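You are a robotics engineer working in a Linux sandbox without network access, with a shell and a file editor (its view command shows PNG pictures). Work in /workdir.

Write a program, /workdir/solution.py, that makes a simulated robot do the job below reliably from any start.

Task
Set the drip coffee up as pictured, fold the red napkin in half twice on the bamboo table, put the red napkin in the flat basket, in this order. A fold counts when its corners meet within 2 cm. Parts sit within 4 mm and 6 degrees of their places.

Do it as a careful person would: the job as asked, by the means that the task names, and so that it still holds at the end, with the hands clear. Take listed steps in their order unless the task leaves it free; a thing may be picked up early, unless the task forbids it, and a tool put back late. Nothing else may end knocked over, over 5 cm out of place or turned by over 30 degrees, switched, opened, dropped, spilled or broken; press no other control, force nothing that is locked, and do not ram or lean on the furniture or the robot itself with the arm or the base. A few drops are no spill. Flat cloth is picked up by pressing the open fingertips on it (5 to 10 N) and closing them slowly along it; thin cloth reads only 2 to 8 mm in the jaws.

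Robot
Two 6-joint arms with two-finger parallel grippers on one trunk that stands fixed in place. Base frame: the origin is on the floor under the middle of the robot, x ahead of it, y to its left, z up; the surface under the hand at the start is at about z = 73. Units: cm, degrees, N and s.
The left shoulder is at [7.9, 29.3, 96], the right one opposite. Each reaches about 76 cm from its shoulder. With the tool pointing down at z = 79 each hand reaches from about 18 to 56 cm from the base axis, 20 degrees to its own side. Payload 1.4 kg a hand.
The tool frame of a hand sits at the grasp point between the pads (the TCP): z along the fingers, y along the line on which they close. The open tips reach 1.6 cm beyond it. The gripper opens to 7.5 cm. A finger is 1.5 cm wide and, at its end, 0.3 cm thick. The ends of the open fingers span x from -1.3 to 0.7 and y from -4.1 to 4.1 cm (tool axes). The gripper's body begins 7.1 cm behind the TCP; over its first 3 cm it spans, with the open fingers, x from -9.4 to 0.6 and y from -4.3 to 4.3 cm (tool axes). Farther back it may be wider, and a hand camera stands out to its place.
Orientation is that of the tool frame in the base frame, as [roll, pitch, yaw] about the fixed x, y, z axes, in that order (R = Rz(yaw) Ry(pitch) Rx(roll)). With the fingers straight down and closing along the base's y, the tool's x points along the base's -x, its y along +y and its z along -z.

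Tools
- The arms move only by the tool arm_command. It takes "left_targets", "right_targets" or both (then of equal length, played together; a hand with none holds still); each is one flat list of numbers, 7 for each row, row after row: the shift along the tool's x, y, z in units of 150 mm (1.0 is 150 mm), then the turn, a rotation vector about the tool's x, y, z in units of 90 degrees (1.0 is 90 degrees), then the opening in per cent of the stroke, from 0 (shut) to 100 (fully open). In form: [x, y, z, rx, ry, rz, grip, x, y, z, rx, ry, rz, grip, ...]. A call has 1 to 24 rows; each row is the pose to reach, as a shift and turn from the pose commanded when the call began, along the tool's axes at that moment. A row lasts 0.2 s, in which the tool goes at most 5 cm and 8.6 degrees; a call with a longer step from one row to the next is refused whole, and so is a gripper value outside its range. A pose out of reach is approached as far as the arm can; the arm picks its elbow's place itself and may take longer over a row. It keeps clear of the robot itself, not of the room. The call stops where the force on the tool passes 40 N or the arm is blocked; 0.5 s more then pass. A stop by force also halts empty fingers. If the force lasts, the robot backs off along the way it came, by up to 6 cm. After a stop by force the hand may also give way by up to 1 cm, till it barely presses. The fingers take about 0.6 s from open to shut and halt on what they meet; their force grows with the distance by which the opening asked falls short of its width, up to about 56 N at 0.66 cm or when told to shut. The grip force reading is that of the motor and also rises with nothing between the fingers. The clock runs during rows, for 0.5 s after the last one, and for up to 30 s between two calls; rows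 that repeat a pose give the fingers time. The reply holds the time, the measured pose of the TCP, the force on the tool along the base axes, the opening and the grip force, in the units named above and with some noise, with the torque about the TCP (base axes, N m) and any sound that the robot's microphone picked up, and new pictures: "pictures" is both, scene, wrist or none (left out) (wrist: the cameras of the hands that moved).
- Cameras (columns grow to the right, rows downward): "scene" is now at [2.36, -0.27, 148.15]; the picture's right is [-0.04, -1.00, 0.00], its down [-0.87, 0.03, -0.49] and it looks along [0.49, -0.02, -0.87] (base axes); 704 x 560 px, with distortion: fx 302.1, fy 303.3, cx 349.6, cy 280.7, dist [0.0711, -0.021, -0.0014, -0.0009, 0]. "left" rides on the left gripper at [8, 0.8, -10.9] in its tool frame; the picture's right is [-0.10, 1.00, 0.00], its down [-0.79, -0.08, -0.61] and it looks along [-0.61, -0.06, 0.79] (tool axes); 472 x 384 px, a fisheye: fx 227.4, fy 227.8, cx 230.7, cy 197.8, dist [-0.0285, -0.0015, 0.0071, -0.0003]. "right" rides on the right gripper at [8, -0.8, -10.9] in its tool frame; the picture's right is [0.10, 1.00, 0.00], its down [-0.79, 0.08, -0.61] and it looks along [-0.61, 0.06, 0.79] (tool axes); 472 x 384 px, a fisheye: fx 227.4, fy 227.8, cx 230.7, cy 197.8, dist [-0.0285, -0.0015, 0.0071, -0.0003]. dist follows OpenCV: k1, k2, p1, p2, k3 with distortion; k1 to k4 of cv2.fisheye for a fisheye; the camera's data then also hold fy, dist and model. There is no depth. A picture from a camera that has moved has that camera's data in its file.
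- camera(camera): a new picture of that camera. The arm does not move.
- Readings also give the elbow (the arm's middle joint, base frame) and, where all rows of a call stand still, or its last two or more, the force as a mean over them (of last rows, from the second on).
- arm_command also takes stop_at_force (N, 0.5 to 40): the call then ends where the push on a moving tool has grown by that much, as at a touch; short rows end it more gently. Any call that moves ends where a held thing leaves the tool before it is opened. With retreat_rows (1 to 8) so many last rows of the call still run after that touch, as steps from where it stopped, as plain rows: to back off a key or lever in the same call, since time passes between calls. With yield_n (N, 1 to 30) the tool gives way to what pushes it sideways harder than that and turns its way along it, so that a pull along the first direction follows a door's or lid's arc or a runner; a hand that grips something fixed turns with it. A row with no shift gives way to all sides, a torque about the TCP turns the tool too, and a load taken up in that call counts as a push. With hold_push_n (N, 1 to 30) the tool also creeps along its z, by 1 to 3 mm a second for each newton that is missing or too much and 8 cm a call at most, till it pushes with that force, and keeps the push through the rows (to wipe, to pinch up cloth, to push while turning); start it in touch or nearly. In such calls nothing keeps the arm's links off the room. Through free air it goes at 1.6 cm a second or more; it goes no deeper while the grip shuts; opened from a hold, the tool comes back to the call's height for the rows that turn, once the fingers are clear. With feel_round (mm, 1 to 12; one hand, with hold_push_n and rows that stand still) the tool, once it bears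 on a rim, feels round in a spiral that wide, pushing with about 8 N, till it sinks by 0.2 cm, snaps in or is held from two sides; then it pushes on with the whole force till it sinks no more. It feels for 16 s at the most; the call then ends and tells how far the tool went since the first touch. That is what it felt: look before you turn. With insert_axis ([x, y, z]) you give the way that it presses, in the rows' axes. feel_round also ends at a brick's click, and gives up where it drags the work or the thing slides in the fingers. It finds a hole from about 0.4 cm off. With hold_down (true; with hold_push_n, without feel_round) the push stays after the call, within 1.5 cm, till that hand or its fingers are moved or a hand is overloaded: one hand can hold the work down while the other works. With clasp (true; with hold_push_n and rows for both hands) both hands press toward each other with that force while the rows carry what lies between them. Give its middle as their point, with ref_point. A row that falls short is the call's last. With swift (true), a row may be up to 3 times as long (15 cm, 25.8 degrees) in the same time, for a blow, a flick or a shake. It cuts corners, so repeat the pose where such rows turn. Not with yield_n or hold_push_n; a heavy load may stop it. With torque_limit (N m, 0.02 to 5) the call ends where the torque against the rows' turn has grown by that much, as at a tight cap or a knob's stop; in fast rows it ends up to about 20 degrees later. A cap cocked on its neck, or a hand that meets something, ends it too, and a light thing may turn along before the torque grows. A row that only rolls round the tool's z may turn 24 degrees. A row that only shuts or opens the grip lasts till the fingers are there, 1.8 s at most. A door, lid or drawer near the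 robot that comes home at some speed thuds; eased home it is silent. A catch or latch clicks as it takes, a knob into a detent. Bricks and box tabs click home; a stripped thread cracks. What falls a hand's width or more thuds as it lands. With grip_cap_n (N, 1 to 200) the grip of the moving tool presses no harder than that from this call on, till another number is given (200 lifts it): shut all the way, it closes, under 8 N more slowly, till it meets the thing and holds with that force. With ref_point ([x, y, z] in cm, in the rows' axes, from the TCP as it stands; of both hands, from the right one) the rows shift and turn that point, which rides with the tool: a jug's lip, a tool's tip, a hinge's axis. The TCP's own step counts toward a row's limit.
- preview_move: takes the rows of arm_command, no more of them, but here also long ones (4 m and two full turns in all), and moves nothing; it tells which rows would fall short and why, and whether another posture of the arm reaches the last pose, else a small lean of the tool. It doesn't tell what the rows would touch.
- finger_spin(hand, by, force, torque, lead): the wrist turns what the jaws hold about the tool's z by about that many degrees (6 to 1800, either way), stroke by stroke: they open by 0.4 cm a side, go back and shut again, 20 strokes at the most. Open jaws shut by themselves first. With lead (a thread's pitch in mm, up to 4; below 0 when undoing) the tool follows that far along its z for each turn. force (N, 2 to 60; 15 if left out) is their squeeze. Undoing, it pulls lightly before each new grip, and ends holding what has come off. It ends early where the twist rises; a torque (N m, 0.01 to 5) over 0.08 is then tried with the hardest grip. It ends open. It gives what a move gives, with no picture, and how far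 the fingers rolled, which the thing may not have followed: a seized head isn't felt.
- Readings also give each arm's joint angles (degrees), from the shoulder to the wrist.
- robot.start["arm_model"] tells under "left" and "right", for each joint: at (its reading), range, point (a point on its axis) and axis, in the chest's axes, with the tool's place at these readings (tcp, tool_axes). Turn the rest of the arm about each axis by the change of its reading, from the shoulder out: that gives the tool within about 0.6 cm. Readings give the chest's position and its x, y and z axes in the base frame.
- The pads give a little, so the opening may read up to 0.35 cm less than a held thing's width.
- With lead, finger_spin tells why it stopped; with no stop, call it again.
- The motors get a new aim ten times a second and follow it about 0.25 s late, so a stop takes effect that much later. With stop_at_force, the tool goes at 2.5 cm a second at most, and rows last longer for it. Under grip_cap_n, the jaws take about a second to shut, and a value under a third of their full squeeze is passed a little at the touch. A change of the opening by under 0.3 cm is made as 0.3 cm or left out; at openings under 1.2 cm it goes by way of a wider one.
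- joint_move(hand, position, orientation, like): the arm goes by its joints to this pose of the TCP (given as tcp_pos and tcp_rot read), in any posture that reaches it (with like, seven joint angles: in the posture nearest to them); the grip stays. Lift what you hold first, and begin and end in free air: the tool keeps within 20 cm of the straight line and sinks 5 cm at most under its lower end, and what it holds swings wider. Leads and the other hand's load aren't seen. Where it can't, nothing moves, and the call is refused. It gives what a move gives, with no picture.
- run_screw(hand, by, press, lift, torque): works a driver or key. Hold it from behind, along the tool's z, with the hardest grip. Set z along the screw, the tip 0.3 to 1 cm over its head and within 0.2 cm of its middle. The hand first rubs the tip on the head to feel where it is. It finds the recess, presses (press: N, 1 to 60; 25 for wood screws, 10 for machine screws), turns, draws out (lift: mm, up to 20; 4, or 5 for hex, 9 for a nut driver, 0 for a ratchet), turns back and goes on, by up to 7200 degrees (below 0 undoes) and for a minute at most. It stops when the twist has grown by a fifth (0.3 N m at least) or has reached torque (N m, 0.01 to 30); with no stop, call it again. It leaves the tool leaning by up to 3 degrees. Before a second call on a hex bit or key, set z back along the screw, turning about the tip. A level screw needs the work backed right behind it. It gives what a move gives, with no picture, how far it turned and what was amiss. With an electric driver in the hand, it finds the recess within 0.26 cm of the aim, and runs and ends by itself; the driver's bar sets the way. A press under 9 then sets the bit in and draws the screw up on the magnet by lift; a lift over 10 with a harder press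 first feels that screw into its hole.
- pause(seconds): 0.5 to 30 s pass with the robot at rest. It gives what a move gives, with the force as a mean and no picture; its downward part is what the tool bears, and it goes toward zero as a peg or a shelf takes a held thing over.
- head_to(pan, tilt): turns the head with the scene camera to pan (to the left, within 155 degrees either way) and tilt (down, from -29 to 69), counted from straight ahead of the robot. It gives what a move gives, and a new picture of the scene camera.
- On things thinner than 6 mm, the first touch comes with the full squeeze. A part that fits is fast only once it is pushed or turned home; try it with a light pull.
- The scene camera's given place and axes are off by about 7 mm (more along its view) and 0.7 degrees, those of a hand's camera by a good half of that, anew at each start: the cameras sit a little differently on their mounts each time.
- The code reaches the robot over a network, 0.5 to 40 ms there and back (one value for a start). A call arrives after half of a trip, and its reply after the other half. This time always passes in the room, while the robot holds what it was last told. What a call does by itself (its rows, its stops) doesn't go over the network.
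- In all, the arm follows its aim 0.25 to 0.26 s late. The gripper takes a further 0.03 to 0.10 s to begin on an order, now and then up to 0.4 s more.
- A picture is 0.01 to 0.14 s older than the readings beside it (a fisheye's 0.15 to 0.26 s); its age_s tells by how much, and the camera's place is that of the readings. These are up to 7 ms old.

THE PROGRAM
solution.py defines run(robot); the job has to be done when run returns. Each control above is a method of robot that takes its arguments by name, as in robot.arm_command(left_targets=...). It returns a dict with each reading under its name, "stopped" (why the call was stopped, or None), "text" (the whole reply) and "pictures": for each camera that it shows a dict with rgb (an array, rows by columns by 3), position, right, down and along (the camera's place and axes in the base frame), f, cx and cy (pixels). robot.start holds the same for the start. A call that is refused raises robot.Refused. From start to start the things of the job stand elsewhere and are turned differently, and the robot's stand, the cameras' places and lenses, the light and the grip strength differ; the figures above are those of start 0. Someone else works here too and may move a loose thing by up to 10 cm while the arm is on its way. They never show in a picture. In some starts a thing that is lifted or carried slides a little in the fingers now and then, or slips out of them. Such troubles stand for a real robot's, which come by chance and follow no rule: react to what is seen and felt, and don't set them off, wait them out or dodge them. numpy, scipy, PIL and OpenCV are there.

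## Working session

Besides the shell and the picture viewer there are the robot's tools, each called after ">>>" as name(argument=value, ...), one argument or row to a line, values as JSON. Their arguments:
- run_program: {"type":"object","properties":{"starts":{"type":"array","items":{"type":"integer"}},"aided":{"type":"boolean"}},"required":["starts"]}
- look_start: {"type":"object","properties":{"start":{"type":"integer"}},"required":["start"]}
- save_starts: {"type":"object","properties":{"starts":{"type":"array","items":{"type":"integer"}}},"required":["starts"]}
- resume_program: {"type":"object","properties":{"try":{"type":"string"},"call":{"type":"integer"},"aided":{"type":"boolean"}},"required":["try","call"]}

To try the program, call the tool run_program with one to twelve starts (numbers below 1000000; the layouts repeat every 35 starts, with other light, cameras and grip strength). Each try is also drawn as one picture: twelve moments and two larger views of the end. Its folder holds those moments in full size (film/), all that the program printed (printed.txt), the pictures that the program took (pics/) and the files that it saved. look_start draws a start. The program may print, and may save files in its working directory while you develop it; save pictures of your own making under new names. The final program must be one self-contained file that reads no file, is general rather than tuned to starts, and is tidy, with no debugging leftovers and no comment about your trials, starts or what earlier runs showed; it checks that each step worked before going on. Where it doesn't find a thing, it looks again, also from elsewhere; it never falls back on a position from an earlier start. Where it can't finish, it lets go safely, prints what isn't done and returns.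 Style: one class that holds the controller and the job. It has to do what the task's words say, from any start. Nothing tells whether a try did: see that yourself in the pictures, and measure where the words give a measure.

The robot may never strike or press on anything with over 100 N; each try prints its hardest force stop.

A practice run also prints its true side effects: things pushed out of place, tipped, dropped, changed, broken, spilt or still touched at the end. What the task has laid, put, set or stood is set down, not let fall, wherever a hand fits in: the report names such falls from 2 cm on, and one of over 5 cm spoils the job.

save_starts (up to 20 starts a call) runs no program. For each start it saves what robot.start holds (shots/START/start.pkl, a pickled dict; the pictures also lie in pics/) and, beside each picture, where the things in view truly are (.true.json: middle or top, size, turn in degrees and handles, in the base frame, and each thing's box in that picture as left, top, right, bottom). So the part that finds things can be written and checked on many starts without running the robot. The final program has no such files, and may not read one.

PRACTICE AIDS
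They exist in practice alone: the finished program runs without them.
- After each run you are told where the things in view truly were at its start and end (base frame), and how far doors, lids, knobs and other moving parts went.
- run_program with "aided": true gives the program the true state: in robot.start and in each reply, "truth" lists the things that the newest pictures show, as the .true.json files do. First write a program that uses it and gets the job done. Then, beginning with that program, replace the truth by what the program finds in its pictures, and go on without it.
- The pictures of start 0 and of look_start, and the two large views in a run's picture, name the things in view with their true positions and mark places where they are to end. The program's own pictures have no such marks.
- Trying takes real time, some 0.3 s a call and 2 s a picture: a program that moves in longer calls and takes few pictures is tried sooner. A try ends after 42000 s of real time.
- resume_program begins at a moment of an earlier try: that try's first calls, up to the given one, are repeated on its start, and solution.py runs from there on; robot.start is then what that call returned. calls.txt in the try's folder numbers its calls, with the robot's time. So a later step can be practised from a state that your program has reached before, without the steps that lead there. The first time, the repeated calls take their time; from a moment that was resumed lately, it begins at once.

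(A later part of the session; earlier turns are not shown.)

```bash
cd /workdir; cat src/70_napkin.py; cat src/45_cloth.py
```

```text
    # ------------------------------------------------------------ the napkin

    def find_napkin(self):
        """Finds the napkin's corners and the table's edge in the last picture of the scene."""
        picture, eye = self.pictures['scene'], self.eye('scene')
        spots = cloth_spots(picture, eye)
        if len(spots) * PITCH ** 2 < 100:
            raise RuntimeError('not found: napkin')
        self.corners, frame = cloth_corners(spots)
        self.edge = table_edge(picture, eye, frame[1, 3])
        return spots

    def find_open_napkin(self):
        spots = self.find_napkin()
        for quarter in range(4):
            yaw = heading(self.corners[2:].sum(0) - self.corners[:2].sum(0)) + 90 * quarter
            self.put('napkin', shift(*spots[:, :2].mean(0), TABLE) @ turn(2, yaw), [0.5, 0.5, 0.02, 0.1, 0.1, 2])
            if self.see('scene', 'napkin'):
                self.corners = np.roll(carry(self.pose('napkin'), CORNERS), quarter, 0)
                return
        del self.anchor['napkin']

    def spot_corner(self, hand, frame, side, within=2.0):
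        """Corrects a frame on a corner by a hand's last picture. The cloth lies toward the frame's x and side."""
        picture, eye = self.pictures[hand], self.eye(hand)
        spots = carry(invert(frame), cloth_spots(picture, eye))[:, :2] * [1, side]
        spots = spots[(abs(spots - 1.5) < within + 2).all(1)]
        if len(spots) < 40:
            return frame
        corner = spots[np.argmin(spots.sum(1))]
        for axis in (0, 1):
            along = spots[abs(spots[:, 1 - axis] - corner[1 - axis] - 1.3) < 0.7]
            corner[axis] = np.quantile(along[:, axis], 0.02) if len(along) else corner[axis]
        found = frame @ shift(corner[0], side * corner[1])
        around = carry(invert(eye) @ found, [0.7 * turn(2, angle)[:3, 0] for angle in range(0, 360, 45)])
        return found if abs(corner).max() < within and sample(picture['clear'], project(picture, around)).min() > 0.9 else frame

    def lead(self, *aims, **options):
        """Moves the hands' fingertips through spots, each hand tilted as its reach and the other hand ask."""
        ways = {hand: [] for hand in aims[0]}
        for aim in aims:
            tools, tilts, _ = ease(aim, self.poses(), self.tilts)
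            self.tilts.update(tilts)
            for hand, way in ways.items():
                way.append(self.reading_for(hand, tools[hand]))
        if not self.glide(ways, **options):
            raise RuntimeError('the arms did not get to where they were sent')
        return tools

    def press(self, ways, gap):
        """Presses open fingers on the table and rolls each hand until both bear, the one toward its way the more."""
        rolls, steps = dict.fromkeys(ways, 0.0), dict.fromkeys(ways, 1.2)
        for tries in range(V['levels']):
            rows = {}
            for hand, roll in rolls.items():
                tips = shift(*carry(self.aim[hand], TIPS)) @ turn(2, heading(ways[hand]))
                rows[hand] = [(tips @ turn(1, roll) @ invert(tips) @ self.aim[hand], gap)] * (5 if tries else 10)
            self.play(rows, hold_push_n=V['force'], grip_cap_n=V['cap'])
            for hand, before in rolls.items():
                miss = V['share'] - self.lever(hand, ways[hand]) / (gap / 2)
                steps[hand] *= 0.6 if miss * before < 0 else 1
                rolls[hand] = np.sign(miss) * steps[hand] * (abs(miss) > 0.5)
            self.levelled(ways, gap, rolls)
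            if not any(rolls.values()):
                break

    def lever(self, hand, way):
        """How far toward way from the middle of the fingertips the table bears on them."""
        push = np.array(self.reading[hand + '_force'])
        moment = 100 * np.array(self.reading[hand + '_moment']) - np.cross(self.tool(hand)[:3, :3] @ TIPS, push)
        return moment @ np.cross(way, [0, 0, 1]) / max(push[2], 3)

    def levelled(self, *args):
        pass

    def pinch(self, frames, facings, spot, gap, deep, height):
        """Gathers cloth between the fingers and lifts it a little. Returns where the inner fingers hold it.

        Each hand has a frame with x into the cloth, which spot corrects, and a spot deep in that frame.
        """
        def aim(hand, z):
            return carry(frames[hand], [deep[hand][0] - gap / 2, deep[hand][1], z]), heading(frames[hand][:2, 0]) + 90 * facings[hand]

        def over(hand, z):
            spot, yaw = aim(hand, z)
            return tips_pose(spot, yaw + self.tilts[hand][0], self.tilts[hand][1], -V['roll'] * (height + 0.3) * facings[hand])

        self.tilts = ease({hand: aim(hand, 0) for hand in frames}, self.poses(), None, frames, gap=gap)[1]
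        for hand in frames:
            self.travel(hand, shift(y=-3 * SIDE[hand]) @ over(hand, 9), gap=gap, look=True)
        for z, within in ((height + 4, 3.5), (height + 1, 2)):
            frames = {hand: spot(hand, frame, within) for hand, frame in frames.items()}
            self.glide({hand: [self.reading_for(hand, over(hand, z))] for hand in frames}, speed=2.0, look=True)
        self.anchor.pop('napkin', None)
        frames = {hand: spot(hand, frame, 1) for hand, frame in frames.items()}
        for hand, _ in itertools.product(frames, range(2)):
            if norm((over(hand, 0) - self.tool(hand))[:2, 3]) > 0.2:
                self.nudge(hand, over(hand, height + 0.7))
        self.press({hand: frame[:3, 0] for hand, frame in frames.items()}, gap)
        held = {hand: carry(invert(frame) @ self.tool(hand), TIPS)[:2] + [gap / 2, 0] for hand, frame in frames.items()}
        self.pressed(frames, held, deep)
        for _ in range(4):
            gaps = {hand: self.reading[hand + '_finger_gap'] for hand in frames}
            shares = [*np.linspace(0, 1, int(max(gaps.values()) / 0.35) + 2)[1:], 1, 1]
            if self.play({hand: [(self.aim[hand], gaps[hand] * (1 - share)) for share in shares] for hand in frames},
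                         look=True, hold_push_n=V['force']):
                break
        self.glide({hand: [shift(z=4) @ self.aim[hand]] for hand in frames}, gap=0, speed=1.5, look=True)
        for hand in frames:
            self.settle(hand)
        if min(self.reading[hand + '_finger_gap'] for hand in frames) < 0.07:
            raise RuntimeError('the fingers did not catch the napkin')
        return held

    def pressed(self, *args):
        self.play({hand: [(self.aim[hand], self.gap[hand])] for hand in args[0]}, look=True, hold_push_n=V['force'])

    def pinch_corners(self, facings, gap, deep, insets, height):
        start = side_frame(*self.corners[:2])
        frames = {hand: flat_frame(corner, heading(start[:2, 0])) for hand, corner in zip(SIDE, self.corners)}
        return start, self.pinch(frames, facings, lambda hand, frame, within: self.spot_corner(hand, frame, SIDE[hand], within),
                                 gap, {hand: (deep, SIDE[hand] * inset) for hand, inset in zip(SIDE, insets)}, height)

    def align(self, tools):
        for (hand, goal), _ in itertools.product(tools.items(), range(2)):
            if abs(goal - self.tool(hand))[:3, 3].max() > 0.25:
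                self.nudge(hand, goal)

    def open_toward(self, hands, way, opening):
        """Opens the fingers that lie toward a way, while the others stay."""
        self.play({hand: [(shift(*way * gap / 2) @ self.aim[hand], gap) for gap in [*np.linspace(0, opening, 5)[1:], opening]]
                   for hand in hands}, look=True)

    def first_fold(self):
        """Lifts the napkin by its near corners, lays its lower half down and the upper half back on it."""
        def aims(frame, x, z):
            return line_aims(frame, x, z, width, facings)

        def over(x, z):
            return {hand: (carry(frame, [held[hand][0] + x, held[hand][1], z]), heading(site[:2, 0]) + 90) for hand, frame in ends.items()}

        self.survey()
        self.find_open_napkin()
        facings, site = {'left': 1, 'right': 1}, strip_site(self.poses(), self.edge)
        start, held = self.pinch_corners(facings, V['gap1'], V['deep1'], V['inset1'], 0.2)
        width, hang = norm(self.corners[0] - self.corners[1]) + held['left'][1] - held['right'][1], SQUARE - 3
        self.lead(aims(start, 3, 6), aims(start, 6, 18), aims(start, 8, hang + 2), speed=2.0, look=True)
        self.lead(*(aims(blend(start @ shift(8), site @ shift(-2), share), 0, hang + 2) for share in (1 / 3, 2 / 3, 1)), speed=2.0, look=True)
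        self.lead(aims(site, 3.5, hang - 3), aims(site, 10, hang - 10), aims(site, 17, hang - 17), speed=1.5, look=True)
        ends = {hand: site @ shift(y=-SIDE[hand] * SQUARE / 2) for hand in SIDE}
        for within, x, z in ((5, 8, 8.5), (2, 2.5, 5), (1, -V['over1'], V['low1'])):
            ends = {hand: self.spot_corner(hand, frame, SIDE[hand], within) for hand, frame in ends.items()}
            tools = self.lead(over(x, z), speed=1.5, look=True)
        self.align(tools)
        self.open_toward(SIDE, -site[:3, 0] + [0, 0, 0.6], V['open1'])
        if V['iron1']:
            self.iron(over, -3 + V['over1'], V['open1'])
        self.lead(over(-3, 8), speed=2.0, look=True)

    def iron(self, over, x, gap):
        self.lead(over(x + gap / 2, 2), speed=1.5)
        self.align(self.lead(over(x + gap / 2, 1), speed=1.5))
        self.play({hand: [(self.aim[hand], gap)] * 7 for hand in SIDE}, look=True, hold_push_n=5)

    def second_fold(self):
        """Lifts the strip's near end over to its far end, and smooths the pinched hem down."""
        def over(x, z):
            return {hand: (carry(frame, [held[hand][0] - x, -held[hand][1], z]), heading(start[:2, 0]) + 90 * facings[hand])
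                    for hand, frame in ends.items()}

        self.survey()
        self.find_napkin()
        facings = {'left': -1, 'right': 1}
        start, held = self.pinch_corners(facings, V['gap2'], V['deep2'], V['inset2'], 0.5)
        ends = {hand: flat_frame(corner - V['back'] * start[:3, 0], heading(start[:2, 0]) + 180) for hand, corner in zip(SIDE, self.corners[:1:-1])}
        self.lead(over(-23 + V['back'] * 0.8, 6), over(-19 + V['back'] * 0.6, 9.5), over(-12, 11), speed=1.5, look=True)
        for within, x, z in ((6, -5, 8), (2, -1.5, 4), (1, V['over2'], V['low2'])):
            ends = {hand: self.spot_corner(hand, frame, -SIDE[hand], within) for hand, frame in ends.items()}
            tools = self.lead(over(x, z), speed=1.5, look=True)
        self.align(tools)
        self.open_toward(SIDE, start[:3, 0], V['open2'])
        x = V['open2'] / 2 + V['wipe']
        self.align(self.lead(over(x, V['skim']), speed=1.0, look=True))
        self.play({hand: [(self.aim[hand], V['open2'])] * 8 for hand in SIDE}, look=True, hold_push_n=5)
        self.glide({hand: [shift(z=7) @ self.aim[hand]] for hand in SIDE}, speed=2.0, look=True)

    def stow(self):
        """Draws the folded napkin by its closed corner over the table and the rim into the basket."""
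        def aims(point, yaw):
            return {'right': (point, yaw - 90)}

        self.survey()
        self.find_napkin()
        deep, way = V['deep3'], inward(self.corners, 1)
        self.pinch({'right': flat_frame(self.corners[1], way)}, {'right': -1},
                   lambda hand, frame, within: frame, V['gap3'], {'right': (deep, 0)}, 1.5)
        basket = self.pose('basket')
        basket = basket @ turn(2, -90 * round(heading(basket[:2, 0]) / 90))
        self.survey()



# ---------------------------------------------------------------- how the hands hold cloth

TIPS = np.array([0.2, 0, TIP])
SQUARE = 30.3
CHECK = SQUARE / 15


def tips_pose(spot, yaw, lean, roll=0.0):
    """The tool's pose with its fingertips at a spot; a roll tilts it sideways."""
    return shift(*spot) @ turn(2, yaw) @ turn(0, roll) @ turn(1, 180 - lean) @ shift(*-TIPS)


def strain(hand, pose, gap, poses):
    """What speaks against a pose: joint limits, reach and nearby things."""
    q = joints(hand, pose)
    short = norm((links(hand, q)[-1] - pose)[:3, 3])
    room = clearance([pose], gap, poses, ('table', 'basket'))
    return max(6 - leeway(hand, pose), 0) ** 2 / 5 + 3 * short + 3 * max(1.5 - room, 0) ** 2


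def ease(aims, poses, guesses=None, level=(), fixed=None, gap=0.0):
    """For each hand's spot and yaw, the least swing, lean and roll that reach it with ease; and their cost.

    The hands in level keep both fingertips equally high. fixed holds the pose of a hand that stays.
    """
    def tool(hand, tilt):
        return tips_pose(aims[hand][0], aims[hand][1] + tilt[0], *tilt[1:])

    def own_cost(hand, tilt):
        weights = [1 / 15, 1 / 18, 0] if hand in level else [1 / 30, 1 / 40, 1 / 30]
        return np.sum(((tilt - [0, 13, 0]) * weights) ** 2) + strain(hand, tool(hand, tilt), gap, poses)

    def crowding(tilts):
        tools = {**(fixed or {}), **{hand: tool(hand, tilt) for hand, tilt in tilts.items()}}
        return 3 * max(1.8 - room_between(tools), 0) ** 2 if len(tools) > 1 else 0

    tilts = {hand: np.array((guesses or {}).get(hand, (0, 13, 0)), float) * [1, 1, hand not in level] for hand in aims}
    costs = {hand: own_cost(hand, tilts[hand]) for hand in aims}
    crowd = crowding(tilts)
    for step in (12, 6, 3):
        for _ in range(6):
            before = sum(costs.values()) + crowd
            for hand, i, way in itertools.product(aims, range(3), (step, -step)):
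                if i < 2 or hand not in level:
                    trial = {**tilts, hand: tilts[hand] + way * np.eye(3)[i]}
                    cost = own_cost(hand, trial[hand])
                    if cost < costs[hand] + crowd and cost + (jam := crowding(trial)) < costs[hand] + crowd:
                        tilts, costs[hand], crowd = trial, cost, jam
            if sum(costs.values()) + crowd > before - 1e-6:
                break
    return {hand: tool(hand, tilts[hand]) for hand in aims}, tilts, sum(costs.values()) + crowd


def flat_frame(point, yaw):
    return shift(*point[:2], TABLE) @ turn(2, yaw)


def side_frame(left, right):
    """The frame in the middle of a side with these ends, x pointing into the cloth."""
    return flat_frame((left + right) / 2, heading(left - right) - 90)


def line_aims(frame, x, z, width, facings):
    """Each hand's spot and yaw for holding the ends of a line, x ahead of its frame and z over it."""
    return {hand: (carry(frame, [x, -SIDE[hand] * width / 2, z]), heading(frame[:2, 0]) + 90 * facing)
            for hand, facing in facings.items()}


def inward(corners, i):
    """The heading of the diagonal that leads from a corner into the cloth."""
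    return heading(sum((other - corners[i]) / norm(other - corners[i]) for other in corners[[i - 1, i - 3]]))


def strip_site(poses, edge):
    """Where the first fold's open side is laid: a frame with x toward the fold, so that the strip points at the robot."""
    site = flat_frame([0, 0], V['theta'] - 90)
    area = np.array([[x, y, 0] for x in np.linspace(0, 19, 5) for y in np.linspace(-15, 15, 7)])
    site = shift(max(edge + 2, 26) - carry(site, area)[:, 0].min(), poses['server'][1, 3] + 10) @ site
    while any(distance(np.column_stack([carry(site, area), np.full(len(area), 2.5)]), name, pose) < 0
              for name, pose in poses.items() if name in RINGS):
        site = shift(y=1) @ site
    return site
```

```bash
cd /workdir; cat src/50_class.py; cat src/80_run.py
```

```text
# ---------------------------------------------------------------- the controller and the job

# The filter's blocks of six numbers, each with its mean and standard deviation at the start. A joint's
# error is an offset, a sag under its load, a lag behind its last motion, and a play that any move renews.
ARM_ERRORS = {'offset': ([0] * 6, [1.5, 1.5, 1.5, 2, 2, 3]),
              'sag': ([0, 0.03, 0.1, 0.8, 0.8, 0], [0, 0.12, 0.25, 0.7, 0.7, 0.2]),
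              'lag': ([0.12, 0.03, 0.03, 0, 0.05, 0.05], [0.06, 0.05, 0.06, 0.06, 0.07, 0.05]),
              'play': ([0] * 6, [0.07, 0.08, 0.1, 0.2, 0.25, 0.15]),
              'mount': ([0] * 6, [0.25, 0.25, 0.45, 0.4, 0.4, 0.4])}
BLOCKS = {'scene': ([0] * 6, [0.7, 0.7, 1.0, 0.7, 0.7, 0.7]), 'glance': ([0] * 6, [0.08] * 6),
          **{(hand, kind): prior for hand in SIDE for kind, prior in ARM_ERRORS.items()},
          **{name: ([0] * 6, [0] * 6) for name in (*RINGS, 'napkin')}}
SLOT = {key: slice(6 * i, 6 * i + 6) for i, key in enumerate(BLOCKS)}
# The share of a thing's edges that a picture has to show for it to count as seen.
SEEN = {'server': 0.6, 'phin': 0.5, 'lid': 0.55, 'tea': 0.5, 'press': 0.5, 'pot': 0.45, 'tumbler': 0.4,
        'basket': 0.45, 'napkin': 0.55}
# The score that a search's find has to reach.
FOUND = {'server': 0.5, 'phin': 0.35, 'lid': 0.45, 'tea': 0.18, 'press': 0.38, 'pot': 0.25, 'tumbler': 0.24, 'basket': 0.38}


class Job:
    """A step that can't be done raises RuntimeError; the job then lets go, looks again and tries anew."""

    def __init__(self, robot):
        self.robot, self.reading = robot, robot.start
        self.x = np.concatenate([mean for mean, _ in BLOCKS.values()]).astype(float)
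        self.spread = np.diag(np.concatenate([sigma for _, sigma in BLOCKS.values()]) ** 2)
        self.anchor, self.holder, self.fixtures, self.missed = {}, {}, {'table': shift(z=TABLE)}, set()
        self.aim = {hand: self.read(hand) for hand in SIDE}
        self.gap = {hand: self.reading[hand + '_finger_gap'] for hand in SIDE}
        self.q = {hand: joints(hand, self.read(hand)) for hand in SIDE}
        self.loads = {hand: joint_loads(hand, self.q[hand]) for hand in SIDE}
        self.sense = {hand: np.zeros(6) for hand in SIDE}
        self.mount = {hand: invert(self.read(hand)) @ camera_pose(robot.start['pictures'][hand]) for hand in SIDE}
        self.pictures, self.seen, self.placed, self.adrift = {}, set(), [], set()

    # ------------------------------------------------------------ the belief

    def read(self, hand):
        roll, pitch, yaw = self.reading[hand + '_tcp_rot']
        return shift(*self.reading[hand + '_tcp_pos']) @ turn(2, yaw) @ turn(1, pitch) @ turn(0, roll)

    def joint_errors(self, hand, x, loads):
        offset, sag, lag, play = (x[SLOT[hand, kind]] for kind in ('offset', 'sag', 'lag', 'play'))
        return offset + sag * loads - lag * self.sense[hand] + play

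    def tool(self, hand, x=None):
        """Where the hand truly is."""
        x = self.x if x is None else x
        return links(hand, self.q[hand] + self.joint_errors(hand, x, self.loads[hand]))[-1]

    def reading_for(self, hand, pose):
        """What the hand reads when it truly is at pose."""
        q = joints(hand, pose)
        return links(hand, q - self.joint_errors(hand, self.x, joint_loads(hand, q)))[-1]

    def eye(self, camera, x=None):
        x = self.x if x is None else x
        if camera == 'scene':
            return self.pictures['scene']['pose'] @ twist(x[SLOT['scene']] + x[SLOT['glance']])
        return self.tool(camera, x) @ self.mount[camera] @ twist(x[SLOT[camera, 'mount']])

    def pose(self, name, x=None):
        x = self.x if x is None else x
        local = self.anchor[name] @ twist(x[SLOT[name]])
        return self.tool(self.holder[name], x) @ local if self.holder.get(name) else local

    def poses(self):
        return {**self.fixtures, **{name: self.pose(name) for name in self.anchor}}

    def columns(self, *owners):
        """The filter's entries that belong to these things, hands or cameras."""
        owners += ('glance',) * ('scene' in owners) + tuple(self.holder.get(owner) for owner in owners)
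        return [i for key, slot in SLOT.items() if (key if isinstance(key, str) else key[0]) in owners
                for i in range(slot.start, slot.stop)]

    def learn(self, miss, *owners):
        """Updates the filter with the knowledge that miss(x) is a standard normal error."""
        prior = self.x
        for _ in range(3):
            value, slope = derive(miss, self.x, self.columns(*owners))
            gain = np.linalg.solve(slope @ self.spread @ slope.T + np.eye(len(value)), slope @ self.spread).T
            before, self.x = self.x, prior - gain @ (value - slope @ (self.x - prior))
            if abs(self.x - before).max() < 0.3:
                break
        rest = np.eye(len(prior)) - gain @ slope
        self.spread = rest @ self.spread @ rest.T + gain @ gain.T

    def forget(self, key, kept, sigma):
        """Keeps only a share of what is known of a block, and adds new doubt."""
        slot, kept = SLOT[key], np.broadcast_to(kept, 6)
        self.x[slot] *= kept
        self.spread[slot] *= kept[:, None]
        self.spread[:, slot] *= kept
        self.spread[slot, slot] += np.diag(np.square(sigma))

    def put(self, name, pose, sigma):
        self.anchor[name], self.holder[name] = pose, None
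        self.forget(name, 0, sigma)

    def loosen(self, name, slide, angle):
        """Allows for a thing's having moved: over its support, or between the pads."""
        if self.holder[name]:
            lever = invert(self.anchor[name]) @ shift(*PAD)
            slope = derive(lambda v: untwist(lever @ twist(v) @ invert(lever)), np.zeros(6), range(6))[1]
            slope *= [slide, 0.005, slide, angle / 10, angle, angle / 10]
            self.spread[SLOT[name], SLOT[name]] += slope @ slope.T
        elif self.pose(name)[2, 3] > TABLE + 0.6:
            self.forget(name, 1, [slide / 2, slide / 2, slide / 2, angle, angle, 0])
        else:
            self.forget(name, 1, [slide, slide, 0, 0, 0, angle])

    def hand_over(self, name, holder):
        """Lets a thing ride with a hand from now on, or with none."""
        def local(x):
            return (invert(self.tool(holder, x)) if holder else np.eye(4)) @ self.pose(name, x)

        anchor, change = local(self.x), np.eye(len(self.x))
        change[SLOT[name]] = derive(lambda x: untwist(invert(anchor) @ local(x)), self.x, self.columns(name, holder))[1]
        self.spread = change @ self.spread @ change.T
        self.x[SLOT[name]] = 0
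        self.anchor[name], self.holder[name] = anchor, holder

    def note(self, reply):
        self.reading = reply
        for hand in SIDE:
            q = joints(hand, self.read(hand))
            moved, self.q[hand] = q - self.q[hand], q
            if abs(moved).max() > 0.12:
                self.loads[hand] = joint_loads(hand, q)
                self.sense[hand] = np.clip(self.sense[hand] + moved / 0.2, -1, 1)
                kept = np.exp(-abs(moved) / 1.0 - 0.1)
                self.forget((hand, 'play'), kept, np.sqrt(1 - kept ** 2) * ARM_ERRORS['play'][1])
                self.forget((hand, 'offset'), 1, np.full(6, 0.015 * np.sqrt(abs(moved).max())))
                for name in (name for name, holder in self.holder.items() if holder == hand):
                    self.loosen(name, 0.02 + 0.003 * abs(moved).max(), 0.2 + 0.03 * abs(moved).max())

    # ------------------------------------------------------------ looking

    def develop(self, camera, picture):
        picture = self.pictures[camera] = dict(picture, planes=colour_planes(picture['rgb']))
        if camera == 'scene':
            picture.update(pose=camera_pose(picture), clear=np.ones(picture['planes'].shape[:2], np.float32))
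            self.forget('glance', 0, BLOCKS['glance'][1])
        else:
            tool = invert(self.eye(camera)) @ self.tool(camera)
            picture['clear'] = hand_mask(picture, tool, self.reading[camera + '_finger_gap'])
        picture['tint'] = table_tint(picture)
        return picture

    def register(self, picture, relative, edges_at, enough, *owners):
        """Fits edges whose pose in the camera's frame is relative(x), and learns from them if enough are found."""
        guess = relative(self.x)
        slope = derive(lambda x: untwist(invert(guess) @ relative(x)), self.x, self.columns(*owners))[1]
        pose, share, evidence = fit_edges(picture, guess, slope @ self.spread @ slope.T, edges_at)
        if share >= enough:
            self.learn(lambda x: evidence[0] @ untwist(invert(pose) @ relative(x)) - evidence[1], *owners)
        return share >= enough

    def see_fingers(self, hand, picture):
        """Learns from the fingers' outline how the camera sits on the hand."""
        picture = dict(picture, planes=colour_planes(picture['rgb']), clear=np.ones(picture['rgb'].shape[:2], 'f4'))
        edges = finger_edges(self.reading[hand + '_finger_gap'])
        return self.register(picture, lambda x: invert(self.mount[hand] @ twist(x[SLOT[hand, 'mount']])),
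                             lambda _: edges, 0.6, hand)

    def see(self, camera, name):
        """Looks for a thing in a camera's last picture: True if seen, False if it isn't there, None if unsure."""
        picture, eye, poses = self.pictures[camera], self.eye(camera), self.poses()

        def edges_at(pose):
            edges = unhidden_edges(name, {**poses, name: eye @ pose}, eye[:3, 3])
            if len(edges) == 0:
                return edges
            return edges[sample(picture['clear'], project(picture, carry(pose, edges[:, :3]))) > 0.9]

        def relative(x):
            return invert(self.eye(camera, x)) @ self.pose(name, x)

        guess = relative(self.x)
        shown, whole = len(edges_at(guess)), len(thing_edges(name, invert(guess)[:3, 3]))
        if shown < max(10, 0.3 * whole):
            return None
        if self.register(picture, relative, edges_at, SEEN[name], camera, name):
            return True
        if name in self.placed or shown < 0.6 * whole and not self.holder[name]:
            return None
        spread = self.spread.copy()
        self.loosen(name, 0.8, 6)
        if self.register(picture, relative, edges_at, SEEN[name] + 0.1, camera, name):
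            return True
        self.spread = spread
        return False

    def observe(self, camera, picture):
        """Updates the belief from a picture, and returns the things that it showed."""
        self.develop(camera, picture)
        results = {name: self.see(camera, name) for name in SEEN if name in self.anchor}
        self.seen = {name for name, result in results.items() if result}
        self.missed = self.missed - self.seen | {name for name, result in results.items() if result is False}
        return self.seen

    def survey(self):
        """Parks the hands and finds with the scene camera what is not where it was thought to be."""
        for pan, tilt, aside in ((-6, 58, 0), (-14, 62, 5), (4, 54, 8)):
            for hand in sorted(SIDE, key=lambda hand: self.read(hand)[0, 3]):
                self.park(hand, aside)
            self.note(self.robot.head_to(pan=pan, tilt=tilt))
            seen = self.observe('scene', self.reading['pictures']['scene'])
            lost = [name for name in FOUND if name not in seen and name not in self.placed and not self.holder.get(name)]
            for name in list(lost):
                others = {other: self.pose(other) for other in self.anchor if other not in lost}
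                for score, pose in find_on_table(self.pictures['scene'], self.eye('scene'), name):
                    middle = np.append(carry(pose, [0, 0, 0.6]), 1.0)
                    if score > FOUND[name] and all(distance(middle, *other) > 0 for other in others.items()):
                        self.put(name, pose, [1, 1, 0.02, 0.1, 0.1, 3])
                        self.see('scene', name)
                        self.missed.discard(name)
                        lost.remove(name)
                        break
            if not lost:
                return
        raise RuntimeError('not found: ' + ', '.join(lost))

    # ------------------------------------------------------------ moving

    def play(self, rows, look=False, **options):
        """Sends rows of (commanded pose, opening in cm) for one or both hands; tells whether all of them ran."""
        count = len(next(iter(rows.values())))
        for first in range(0, count, 24):
            targets = {}
            for hand, line in rows.items():
                back = invert(self.aim[hand])
                targets[hand + '_targets'] = [
                    float(value) for pose, gap in line[first:first + 24]
                    for value in (*untwist(back @ pose) / np.repeat([15, 90], 3), np.clip(100 * gap / STROKE, 0, 100))]
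            last = first + 24 >= count
            self.note(self.robot.arm_command(pictures='wrist' if look and last else 'none', **targets, **options))
            cut = self.reading['stopped'] or 'out of reach' in self.reading['text']
            for hand, line in rows.items():
                self.aim[hand], self.gap[hand] = line[first:first + 24][-1]
                if cut or 'hold_push_n' in options:
                    self.aim[hand] = self.read(hand)
                    self.adrift.add(hand)
            for name, holder in self.holder.items():
                if holder and self.gap[holder] == 0 and not self.holds(holder, name):
                    self.hand_over(name, None)
                    self.put(name, shift(*self.pose(name)[:2, 3], TABLE), [2, 2, 0.02, 0.1, 0.1, 3])
                    self.missed.add(name)
                    raise RuntimeError(f'the {name} slipped out of the fingers')
            if cut:
                return False
        for hand in rows if look else []:
            self.observe(hand, self.reading['pictures'][hand])
        return True

    def settle(self, hand):
        """Makes the commanded pose known again after a call that left it unknown. For free air only."""
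        if hand in self.adrift:
            self.aim[hand] = self.read(hand)
            with contextlib.suppress(self.robot.Refused):
                self.note(self.robot.joint_move(hand=hand, position=self.reading[hand + '_tcp_pos'],
                                                orientation=self.reading[hand + '_tcp_rot'],
                                                like=self.reading[hand + '_joint angles']))
                self.adrift.discard(hand)

    def glide(self, ways, gap=None, speed=3.0, look=False, rest=0, **options):
        """Moves hands together through commanded poses, easing into and out of each."""
        rows = {hand: [] for hand in ways}
        for leg in range(len(next(iter(ways.values())))):
            ends = {hand: ([self.aim[hand]] + way)[leg:leg + 2] for hand, way in ways.items()}
            if all(abs(a - b).max() < 1e-3 for a, b in ends.values()):
                continue
            cruise = max(steps_between(a, b, speed, 2.7 * speed) for a, b in ends.values())
            pace = np.minimum(1, (np.minimum(np.arange(cruise + 2), np.arange(cruise + 2)[::-1]) + 1) / 3)
            pace = pace if cruise > 1 else np.ones(1)
            for hand, (a, b) in ends.items():
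                rows[hand] += [blend(a, b, share) for share in np.cumsum(pace) / pace.sum()]
        for hand, line in rows.items():
            line += [ways[hand][-1]] * max(rest, 2 * look, len(line) == 0)
        return self.play({hand: [(pose, self.gap[hand] if gap is None else gap) for pose in line]
                          for hand, line in rows.items()}, look, **options)

    def go(self, hand, *poses, **options):
        """Moves a hand through true poses."""
        return self.glide({hand: [self.reading_for(hand, pose) for pose in poses]}, **options)

    def nudge(self, hand, pose, wiggle=0.0, **options):
        """Corrects a hand by what it lacks of a true pose nearby, so that friction is made up for.

        The command never lies more than a light push under the hand. A wiggle circles round it on the way.
        """
        wanted = self.reading_for(hand, pose)
        lead = untwist(invert(wanted) @ self.aim[hand] @ invert(self.tool(hand)) @ pose)
        lead *= np.repeat([min(1, 1.0 / (norm(lead[:3]) + 1e-9)), min(1, 1.0 / (norm(lead[3:]) + 1e-9))], 3)
        aim = wanted @ twist(lead)
        aim[2, 3] = max(aim[2, 3], self.read(hand)[2, 3] - 1.1)
        if wiggle:
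            phases = np.linspace(0, np.pi, 22)
            way = [shift(*wiggle * np.sin(a) ** 0.5 * turn(2, np.degrees(6 * a))[:2, 0]) @ aim for a in phases[:-1]]
            return self.play({hand: [(pose, self.gap[hand]) for pose in way + [aim] * 3]}, **options)
        return self.glide({hand: [aim]}, **{'speed': 0.7, **options})

    def load(self, hand):
        for name, holder in self.holder.items():
            if holder == hand:
                return name, invert(self.tool(hand)) @ self.pose(name)
        return None

    def travel(self, hand, goal, spared=(), **options):
        """Takes a hand to a true pose, over whatever stands between."""
        gap = max(self.reading[hand + '_finger_gap'], options.get('gap') or 0)
        way, _ = plan_route(hand, self.tool(hand), goal, gap, self.poses(), spared, self.load(hand))
        if hand in self.adrift or options.get('gap', STROKE) < gap - 0.1:
            self.go(hand, way.pop(0))
            self.settle(hand)
        if not self.go(hand, *way, **options):
            raise RuntimeError('the arm did not get to where it was sent')

    def park(self, hand, aside=0):
        """Takes a hand out of the scene camera's way; what it holds stays upright."""
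        goal = tool_pose([22 - aside / 2, -(41 + aside) * SIDE[hand], 100], -20 * SIDE[hand])
        if self.load(hand):
            lean = np.degrees(np.arccos(-self.tool(hand)[2, 2]))
            goal = tool_pose([28, -(50 + aside) * SIDE[hand], 93], -40 * SIDE[hand], lean)
        if norm((self.tool(hand) - goal)[:3, 3]) > 3.5:
            self.travel(hand, goal)

    def fingers(self, hand, gap, rows=3, **options):
        line = [(self.aim[hand], value) for value in np.linspace(self.reading[hand + '_finger_gap'], gap, rows + 1)[1:]]
        return self.play({hand: line + line[-1:] * 2}, **options)

    def recover(self):
        """Lets go safely, takes the hands away and looks at everything again."""
        for hand in SIDE:
            if self.load(hand):
                self.put_back(hand)
            elif self.gap[hand] == 0:
                self.fingers(hand, min(self.reading[hand + '_finger_gap'] + 1.5, STROKE))
        self.survey()

    def attempt(self, step, *arguments):
        """Does a step of the job, trying again after troubles."""
        for tries in range(6):
            try:
                if tries:
                    self.recover()
                return step(*arguments)
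            except RuntimeError as trouble:
                print(trouble)
                last = trouble
        raise last

    def run(self):
        for hand in SIDE:
            self.see_fingers(hand, self.robot.start['pictures'][hand])
        self.attempt(self.survey)
        self.fixtures['card'] = shift(*self.pose('server')[:3, 3]) @ CARD
        for name in STACKING:
            self.attempt(self.place, name)
        for hand in SIDE:
            self.park(hand)


def run(robot):
    Job(robot).run()
```

```bash
cd /workdir; cat src/10_geom.py; cat tmp/x2.py tmp/dbg.py tmp/mock.py tmp/st.py
```

```text
"""Sets up the drip coffee, folds the red napkin twice and lays it in the flat basket.

The arms' readings are off by degrees, so one Kalman filter holds the errors of the arms and the
cameras together with the poses of the things. Each picture updates it by fitting the things' edges.
Units are cm and degrees; a pose is a 4 x 4 matrix.
"""
import contextlib
import itertools

import cv2
import numpy as np
from numpy.linalg import norm

TABLE = 73.0
SIDE = {'left': -1, 'right': 1}
JOINT_LOW = np.array([-148, -88, 14, -88, 2, -118])
JOINT_HIGH = np.array([173, 118, 175, 88, 178, 118])
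STROKE = 7.5
TIP = 1.6


# ---------------------------------------------------------------- poses and the arm's kinematics

def turn(axis, angle):
    c, s = np.cos(np.radians(angle)), np.sin(np.radians(angle))
    i, j = (axis + 1) % 3, (axis + 2) % 3
    pose = np.eye(4)
    pose[i, i], pose[i, j], pose[j, i], pose[j, j] = c, -s, s, c
    return pose


def shift(x=0.0, y=0.0, z=0.0):
    pose = np.eye(4)
    pose[:3, 3] = x, y, z
    return pose


def invert(pose):
    back = np.eye(4)
    back[:3, :3] = pose[:3, :3].T
    back[:3, 3] = -pose[:3, 3] @ pose[:3, :3]
    return back


def carry(pose, points):
    return np.asarray(points) @ pose[:3, :3].T + pose[:3, 3]


def twist(vector):
    """The pose for a shift and a rotation vector."""
    pose = shift(*vector[:3])
    pose[:3, :3] = cv2.Rodrigues(np.radians(np.asarray(vector[3:], float)))[0]
    return pose


def untwist(pose):
    axis = np.array([pose[2, 1] - pose[1, 2], pose[0, 2] - pose[2, 0], pose[1, 0] - pose[0, 1]]) / 2
    sine = max(norm(axis), 1e-12)
    angle = np.degrees(np.arctan2(sine, (np.trace(pose) - 2) / 2))
    return np.concatenate([pose[:3, 3], axis * angle / sine])


def blend(start, end, share):
    return start @ twist(untwist(invert(start) @ end) * share)


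def heading(vector):
    return np.degrees(np.arctan2(vector[1], vector[0]))


def tool_pose(point, yaw, lean=0.0):
    """Fingers down, then leaning so that they point toward the heading yaw."""
    return shift(*point) @ turn(2, yaw) @ turn(1, 180 - lean)


FLANGE_TO_TOOL = shift(16.63, 0, -4.4) @ turn(1, 90)


def links(hand, q):
    """The poses of the arm's six joints and of the tool."""
    s = SIDE[hand]
    steps = [shift(6, -30 * s, 96) @ turn(2, s * q[0]), shift(2) @ turn(1, q[1]),
             shift(z=26.4) @ turn(1, q[2] - 90), shift(24.5, 0, 6) @ turn(1, q[3]),
             shift(7.4) @ turn(2, s * (90 - q[4])), turn(0, s * q[5]), FLANGE_TO_TOOL]
    return list(itertools.accumulate(steps, np.matmul))


def joints(hand, pose):
    """The joint angles for a tool pose; out of reach, the elbow is straight."""
    s = SIDE[hand]
    wrist = shift(-6, 30 * s, -96) @ pose @ invert(FLANGE_TO_TOOL)
    swing = heading(wrist[:2, 3])
    wrist = turn(2, -swing) @ wrist
    yaw, pitch = np.degrees(np.arcsin(np.clip(wrist[1, 0], -1, 1))), heading([wrist[0, 0], -wrist[2, 0]])
    roll = heading((turn(2, -yaw) @ turn(1, -pitch) @ wrist)[1:3, 1])
    out, _, up = wrist[:3, 3] - [2, 0, 0] - 7.4 * turn(1, pitch)[:3, 0]
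    upper, fore = 26.4, np.hypot(24.5, 6)
    bend = np.arccos(np.clip((out ** 2 + up ** 2 - upper ** 2 - fore ** 2) / (2 * upper * fore), -1, 1))
    shoulder = heading([up, out]) - heading([upper + fore * np.cos(bend), fore * np.sin(bend)])
    elbow = np.degrees(bend) + heading([24.5, 6])
    return np.array([s * swing, shoulder, elbow, pitch - shoulder - elbow + 90, 90 - s * yaw, s * roll])


# The robot keeps balls of these radii round its wrist, gripper, fingers and camera clear of itself.
GUARD = np.array([6.5, 8.5, 8.8, 7, 4.4])
# An arm's shape as balls: the link that each rides on, its place there and its radius.
ARM_BALLS = np.array([[1, 0, 0, 22, 6.5], [2, 2, 0, 5, 7.5], [2, 11, 0, 6, 5.5], [2, 19, 0, 6, 5.3], [3, 1, 0, 0.5, 5.2],
                      [4, 0, 0, 6, 4.3], [4, 0, 0, 0, 4], [6, -4.4, 0, -15, 3.8], [6, -2, 0, -1.5, 2.2],
                      *([6, x, y, -7.5, 2.8] for x in (-2, -7) for y in (-3.5, 0, 3.5)),
                      [6, 9, 0, -12.4, 2.4], [6, 4, 0, -13, 1.5]])


def room_between(poses):
    """How far the two arms keep apart."""
    on, places, radii = ARM_BALLS[:, 0].astype(int), ARM_BALLS[:, 1:4], ARM_BALLS[:, 4]
    chains = (np.array(links(hand, joints(hand, poses[hand])))[on, :3] for hand in SIDE)
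    left, right = (np.einsum('nij,nj->ni', chain[..., :3], places) + chain[..., 3] for chain in chains)
    return (norm(left[:, None] - right, axis=2) - radii[:, None] - radii).min()


def body_room(hand, q):
    """How far the wrist and the hand keep from the robot's own cross beam and shoulder post."""
    chain = links(hand, q)
    points = np.vstack([chain[3][:3, 3], chain[4][:3, 3], carry(chain[6], [[-4.4, 0, -9], [-2, 0, -3], [7, 0, -11]])])
    beam = norm(np.maximum(abs(points - [0, 0, 83.2]) - [15, 42.5, 0.45], 0), axis=1)
    post = np.hypot(norm(points[:, :2] - [6, -30 * SIDE[hand]], axis=1) - 4, np.maximum(abs(points[:, 2] - 92) - 7, 0))
    return (np.minimum(beam, post) - GUARD).min()


def leeway(hand, pose):
    """Degrees to the nearest joint limit; the last of the elbow's stretch and the robot's body count as limits."""
    q = joints(hand, pose)
    return min((q - JOINT_LOW).min(), (JOINT_HIGH - q).min(), (q[2] - 26) / 2, 2 * body_room(hand, q) - 2)


def joint_loads(hand, q):
    """The torques (N m) of the arm's own weight."""
    chain = links(hand, q)
    spots = [link[:3, 3] for link in chain]
    masses = [(1, 1.5, (spots[1] + spots[2]) / 2), (2, 1.0, (spots[2] + spots[3]) / 2),
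              (3, 0.5, (spots[3] + spots[4]) / 2), (5, 0.9, carry(chain[6], [-3, 0, -9]))]
    s = SIDE[hand]
    loads = []
    for i, (axis, sign) in enumerate([(2, s), (1, 1), (1, 1), (1, 1), (2, -s), (0, s)]):
        lever = sum(kg * (middle - spots[i]) for link, kg, middle in masses if link >= i)
        loads.append(sign * chain[i][:3, axis] @ np.cross(lever, [0, 0, -0.0981]))
    return np.array(loads)


def derive(function, x, used, step=0.01):
    """A function's value and its Jacobian, which is worked out in the used columns only."""
    value = function(x)
    slope = np.zeros((len(value), len(x)))
    for i in used:
        moved = x.copy()
        moved[i] += step
        slope[:, i] = (function(moved) - value) / step
    return value, slope

import os
K=os.getcwd().split('start')[-1]
V=dict(levels=5,force=8,cap=200,share=.2,theta=10,roll=4,gap1=5,deep1=3.5,inset1=(1.6,1.2),over1=.9,low1=.8,open1=3,iron1=0,gap2=5.4,deep2=3.7,inset2=(1.0,2.0),back=5,over2=.3,low2=1.2,open2=4,wipe=2.8,skim=1.1,deep3=4.2,gap3=5.6,coffee=0,stop=2)
V.update(VARS.get(int(K.split('_')[0]),{}))
def tc(s): return np.array(s.truth['red napkin']['own_corners'])
_obs=Dbg.observe
def obs(s,c,p):
    r=_obs(s,c,p)
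    if 'red napkin' in s.truth and hasattr(s,'corners'):
        C=tc(s);s.P('    NAP',s.nobs-1,c[0],*(C-[0,0,73]),s.truth['red napkin'].get('lies_open'))
    return r
Dbg.observe=obs
def spot(s,hand,frame,side,within=2):
    f=Job.spot_corner(s,hand,frame,side,within);s.P('    hem',hand[0],within,'moved',(invert(frame)@f)[:2,3],'at',f[:2,3]);return f
Dbg.spot_corner=spot
def pressed(s,frames,held,deep):
    Job.pressed(s,frames)
    for h,f in frames.items():
        t=invert(f)@s.tool(h);s.P('@ pressed',h[0],'obs',s.nobs-1,'miss',held[h]-deep[h],'z %.2f'%carry(t,TIPS)[2],'roll %.1f'%(np.degrees(t[2,1])*np.sign(t[0,1])),s.tilts[h])
Dbg.pressed=pressed
Dbg.levelled=lambda s,w,g,r:s.P('@ level',*['%s %.2f F%.0f>%.1f'%(h[0],s.lever(h,w[h])/g*2,s.reading[h+'_force'][2],r[h]) for h in r])
def exp(s):
    s.P(VARS.get(int(K.split('_')[0])))
    if s.reading['clock']<1:
        for hand in SIDE: s.see_fingers(hand, s.robot.start['pictures'][hand])
        s.attempt(s.survey);s.fixtures['card'] = shift(*s.pose('server')[:3, 3]) @ CARD
    if s.reading['clock']<100 and V['coffee']:
        for name in STACKING: s.attempt(s.place, name)
        for hand in SIDE: s.park(hand)
        s.P('COFFEE DONE at call',s.n);pickle.dump(s.state(),open('coffee.pkl','wb'))
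    for step in (s.first_fold,s.second_fold,s.stow)[:V['stop']]: step()
    s.survey()
Dbg.run=exp


# ======== DEBUG WRAPPER (development only)
import pickle, time, sys, traceback, copy
np.set_printoptions(precision=2, suppress=True, linewidth=220)
NM = {'server': 'coffee server', 'basket': 'flat basket', 'phin': 'phin cup', 'tea': 'small tea cup', 'pot': 'milk pot', 'lid': 'phin lid', 'press': 'phin press', 'tumbler': 'small tumbler'}
_fit = fit_edges
SHARES = []
def fit_edges(*a):
    r = _fit(*a); SHARES.append(r[1]); return r
class Dbg(Job):
    def __init__(s, robot):
        s.f = open('out.txt', 'w'); s.pk = open('log.pkl', 'wb'); s.truth = {}; s.n = 0; s.nobs = 0; s.t0 = time.time()
        Job.__init__(s, robot); s.take_truth(robot.start)
    def P(s, *a): print(*a, file=s.f, flush=True)
    def take_truth(s, r):
        for t in r.get('truth') or []: s.truth[t['name']] = t
    def where(s): return '>'.join(f.name for f in traceback.extract_stack() if f.name in Job.__dict__ and f.name not in ('run', 'note', 'play', 'glide', 'attempt', 'place', 'step', 'observe', 'go'))[-40:]
    def state(s): return copy.deepcopy({k: v for k, v in s.__dict__.items() if k not in ('robot', 'f', 'pk', 'pictures', 'reading')} | {'reading': {k: v for k, v in s.reading.items() if k not in ('pictures', 'text')}})
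    def note(s, r):
        s.n += 1; s.take_truth(r); Job.note(s, r)
    def play(s, rows, look=False, **o):
        try: return Job.play(s, rows, look, **o)
        finally: s.report(rows)
    def report(s, rows):
        r = s.reading
        for h in rows:
            s.P('#%d t%.0f w%.0f' % (s.n, r['clock'], time.time() - s.t0), s.where(), h[0], len(rows[h]), s.tool(h)[:3, 3], 'lag', (s.read(h) - s.aim[h])[:3, 3], 'F', r[h + '_force'], 'gap', r[h + '_finger_gap'], r[h + '_finger_force'], (r['stopped'] or ''.join(str(v) for k, v in r.items() if 'out of reach' in k))[:90])
    def see(s, c, name):
        k = len(SHARES); r = Job.see(s, c, name)
        if SHARES[k:]: s.line += ' %s%s%s' % (name[:3], {True: ':', False: '!', None: '?'}[r], '/'.join('%d' % (100 * v) for v in SHARES[k:]))
        return r
    def observe(s, c, p):
        pickle.dump(dict(i=s.nobs, n=s.n, where=s.where(), cam=c, pic={k: v for k, v in p.items() if k != 'rgb'}, png=cv2.imencode('.png', p['rgb'])[1], state=s.state()), s.pk); s.pk.flush()
        s.line = ''; r = Job.observe(s, c, p); extra = ''
        for name in STACKING:
            if name in s.anchor and name not in s.placed and all(n in s.anchor for n in supports(name)):
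                d = s.pose(name)[:3, 3] - seat(name, s.poses())[:3, 3]; extra = ' | %s off %s tilt %.1f' % (name, d, s.off_seat(name)[2])
                sup = STACKING[name][0]
                if NM[name] in s.truth and NM[sup] in s.truth:
                    def mid(n): return carry(s.pose(n), [0, 0, {'server': .95}.get(n) or max(b[2] for b in BODIES[n]) / 2])
                    extra += ' ERR %s ttilt %s' % (mid(name) - mid(sup) - np.subtract(s.truth[NM[name]]['centre'], s.truth[NM[sup]]['centre']), s.truth[NM[name]].get('tilt'))
                break
        s.P('  obs%d' % s.nobs, c[0], s.line, extra); s.nobs += 1
        return r
def run(robot):
    j = Dbg(robot); import builtins
    def pr(*a, **k):
        if 'file' not in k: j.P('>>', *a)
        else: builtins.print(*a, **k)
    globals()['print'] = pr
    try: j.run()
    except Exception:
        j.P(traceback.format_exc()); print(traceback.format_exc()[-100:])
    j.P('END', j.n, time.process_time())
# kinematic dry run of the napkin steps on layouts: worst joint leeway, hand-hand room, clearance
import sys,traceback
from plan2 import *
import core,re
src=open('/workdir/tmp/x2.py').read();V=eval(re.search(r'^V=(.*)$',src,re.M)[1]);core.V=V
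def rpy(T):
    R=T[:3,:3];return [np.degrees(np.arctan2(R[2,1],R[2,2])),np.degrees(-np.arcsin(R[2,0])),np.degrees(np.arctan2(R[1,0],R[0,0]))]
class Fake:
    Refused=KeyError
    def __init__(s,P):
        s.P=P;s.T={h:tool_pose([22,-41*SIDE[h],100],-20*SIDE[h]) for h in SIDE};s.g={h:7.5 for h in SIDE};s.t=0;s.w={};s.start=s.rep();s.n=0
    def rep(s):
        r={'stopped':None,'text':'','clock':s.t,'pictures':{h:dict(position=[0,0,0],right=[1,0,0],down=[0,1,0],along=[0,0,1]) for h in (*SIDE,'scene')}}
        for h in SIDE: r.update({h+'_tcp_pos':s.T[h][:3,3],h+'_tcp_rot':rpy(s.T[h]),h+'_finger_gap':max(s.g[h],.2),h+'_joint angles':[0]*7,h+'_force':[0,0,0],h+'_moment':[0,0,0]})
        return r
    def arm_command(s,left_targets=None,right_targets=None,**o):
        R={h:np.reshape(t,(-1,7)) for h,t in (('left',left_targets),('right',right_targets)) if t};T0=dict(s.T);s.n+=1
        w='>'.join(f.name for f in traceback.extract_stack() if f.name in Job.__dict__ and f.name not in('play','glide','go'))
        for i in range(len(next(iter(R.values())))):
            s.t+=.2
            for h,r in R.items():
                T=T0[h]@twist(r[i,:6]*np.repeat([15,90],3));d=untwist(invert(s.T[h])@T)
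                if 'hold_push_n' not in o: assert norm(d[:3])<5 and norm(d[3:])<8.6,(w,d)
                if 'hold_push_n' in o: T=T@shift(z=max(carry(T,TIPS)[2]-73.1,0)/-T[2,2])
                s.T[h]=T;s.g[h]=r[i,6]*.075
                m=s.w.setdefault(w.split('>')[0],{})
                for k,v in ((h[0]+'lee',leeway(h,T)),(h[0]+'clr',clearance([T],s.g[h],s.P,('table','basket'))),('room',room_between(s.T))):
                    if v<m.get(k,(99,))[0]: m[k]=(v,w.split('>',1)[-1])
        return s.rep()
    def joint_move(s,**k): return s.rep()
    def head_to(s,**k): return s.rep()
class M(Job):
    def observe(s,*a): return set(FOUND)
    def spot_corner(s,h,f,*a): return f
    def lever(s,*a): return 0
    def find_napkin(s):
        F=strip_site(s.poses(),s.edge);s.last=F,0;s.k=getattr(s,'k',0)+1
        C=carry(F,[[0,15,0],[0,-15,0],[15,-15,0],[15,15,0]] if s.k==1 else [[0,15-V['back'],0],[0,-V['back'],0],[15,-V['back'],0],[15,15-V['back'],0]])
        s.corners=cloth_corners(C)[0]
    def find_open_napkin(s): s.put('napkin',flat_frame(s.corners.mean(0),0),[0]*6);s.last=strip_site(s.poses(),s.edge),0
    def pressed(s,f,*a): s.note_=getattr(s,'note_','')+' '+str([s.tilts[h] for h in f])
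def dry(k,steps=('first_fold','second_fold','stow')[:V['stop']],v=False):
    P,C,edge=world(k);f=Fake(P);j=M(f);j.x[:]=0;j.corners=C;j.edge=edge
    for n in RINGS: j.put(n,P[n],[0]*6)
    j.fixtures['card']=P['card'];out=''
    for st in steps:
        try: getattr(j,st)()
        except Exception: traceback.print_exc();break
        out+=' | '+st[:3]+' '+' '.join('%s %.1f %s'%(k,*x) for k,x in f.w[st].items() if x[0]<(2 if 'lee' in k else .3))
        if v: out+=' at %s'%j.last[0][:2,3]
    print(k,'t%.0f n%d'%(f.t,f.n),out,j.note_.replace('array',''),flush=True)
if __name__=='__main__':
    for a in sys.argv[1:]:
        if '=' in a: exec('V[%r]=%s'%tuple(a.split('=',1)))
        else: dry(int(a),v=True)
# st.py RUN : per start, the napkin's corner errors at each picture from the lay on (compact)
from rp import *
import re
for d in sorted(glob.glob('/workdir/runs/'+sys.argv[1]+'*')):
    L=load(d.split('/')[-1]);print(d.split('start')[-1],open(d+'/out.txt').read().count('Traceback') and open(d+'/out.txt').read().split('\n')[-4][:100] or '')
    last=None;line=''
    for e in L:
        t=e['state']['truth'].get('red napkin');w=e['where']
        if not t or e['n']==last or not re.search(sys.argv[2] if len(sys.argv)>2 else 'lay|survey|pinch$',w) or t['lies_open']==1: continue
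        last=e['n'];C=np.array(t['own_corners'])
        f=lambda v:'%.1f,%.1f'%(v[0],v[1])+(',z%.1f'%v[2] if abs(v[2])>.7 else '')
        g=[e['state']['reading'][h+'_finger_gap'] for h in SIDE]
        s='  %d%s %s: %s | %s'%(e['i'],e['cam'][0],w.split('>')[-1][:5],f(C[0]-C[3]),f(C[1]-C[2]))
        if norm(C[0]-C[1])<29 and t['lies_open']<.48: s+=' || %s | %s'%(f(C[1]-C[0]),f(C[2]-C[3]))
        if 'pinch' in w: s+=' g%.2f,%.2f'%tuple(g)
        print(s)
```

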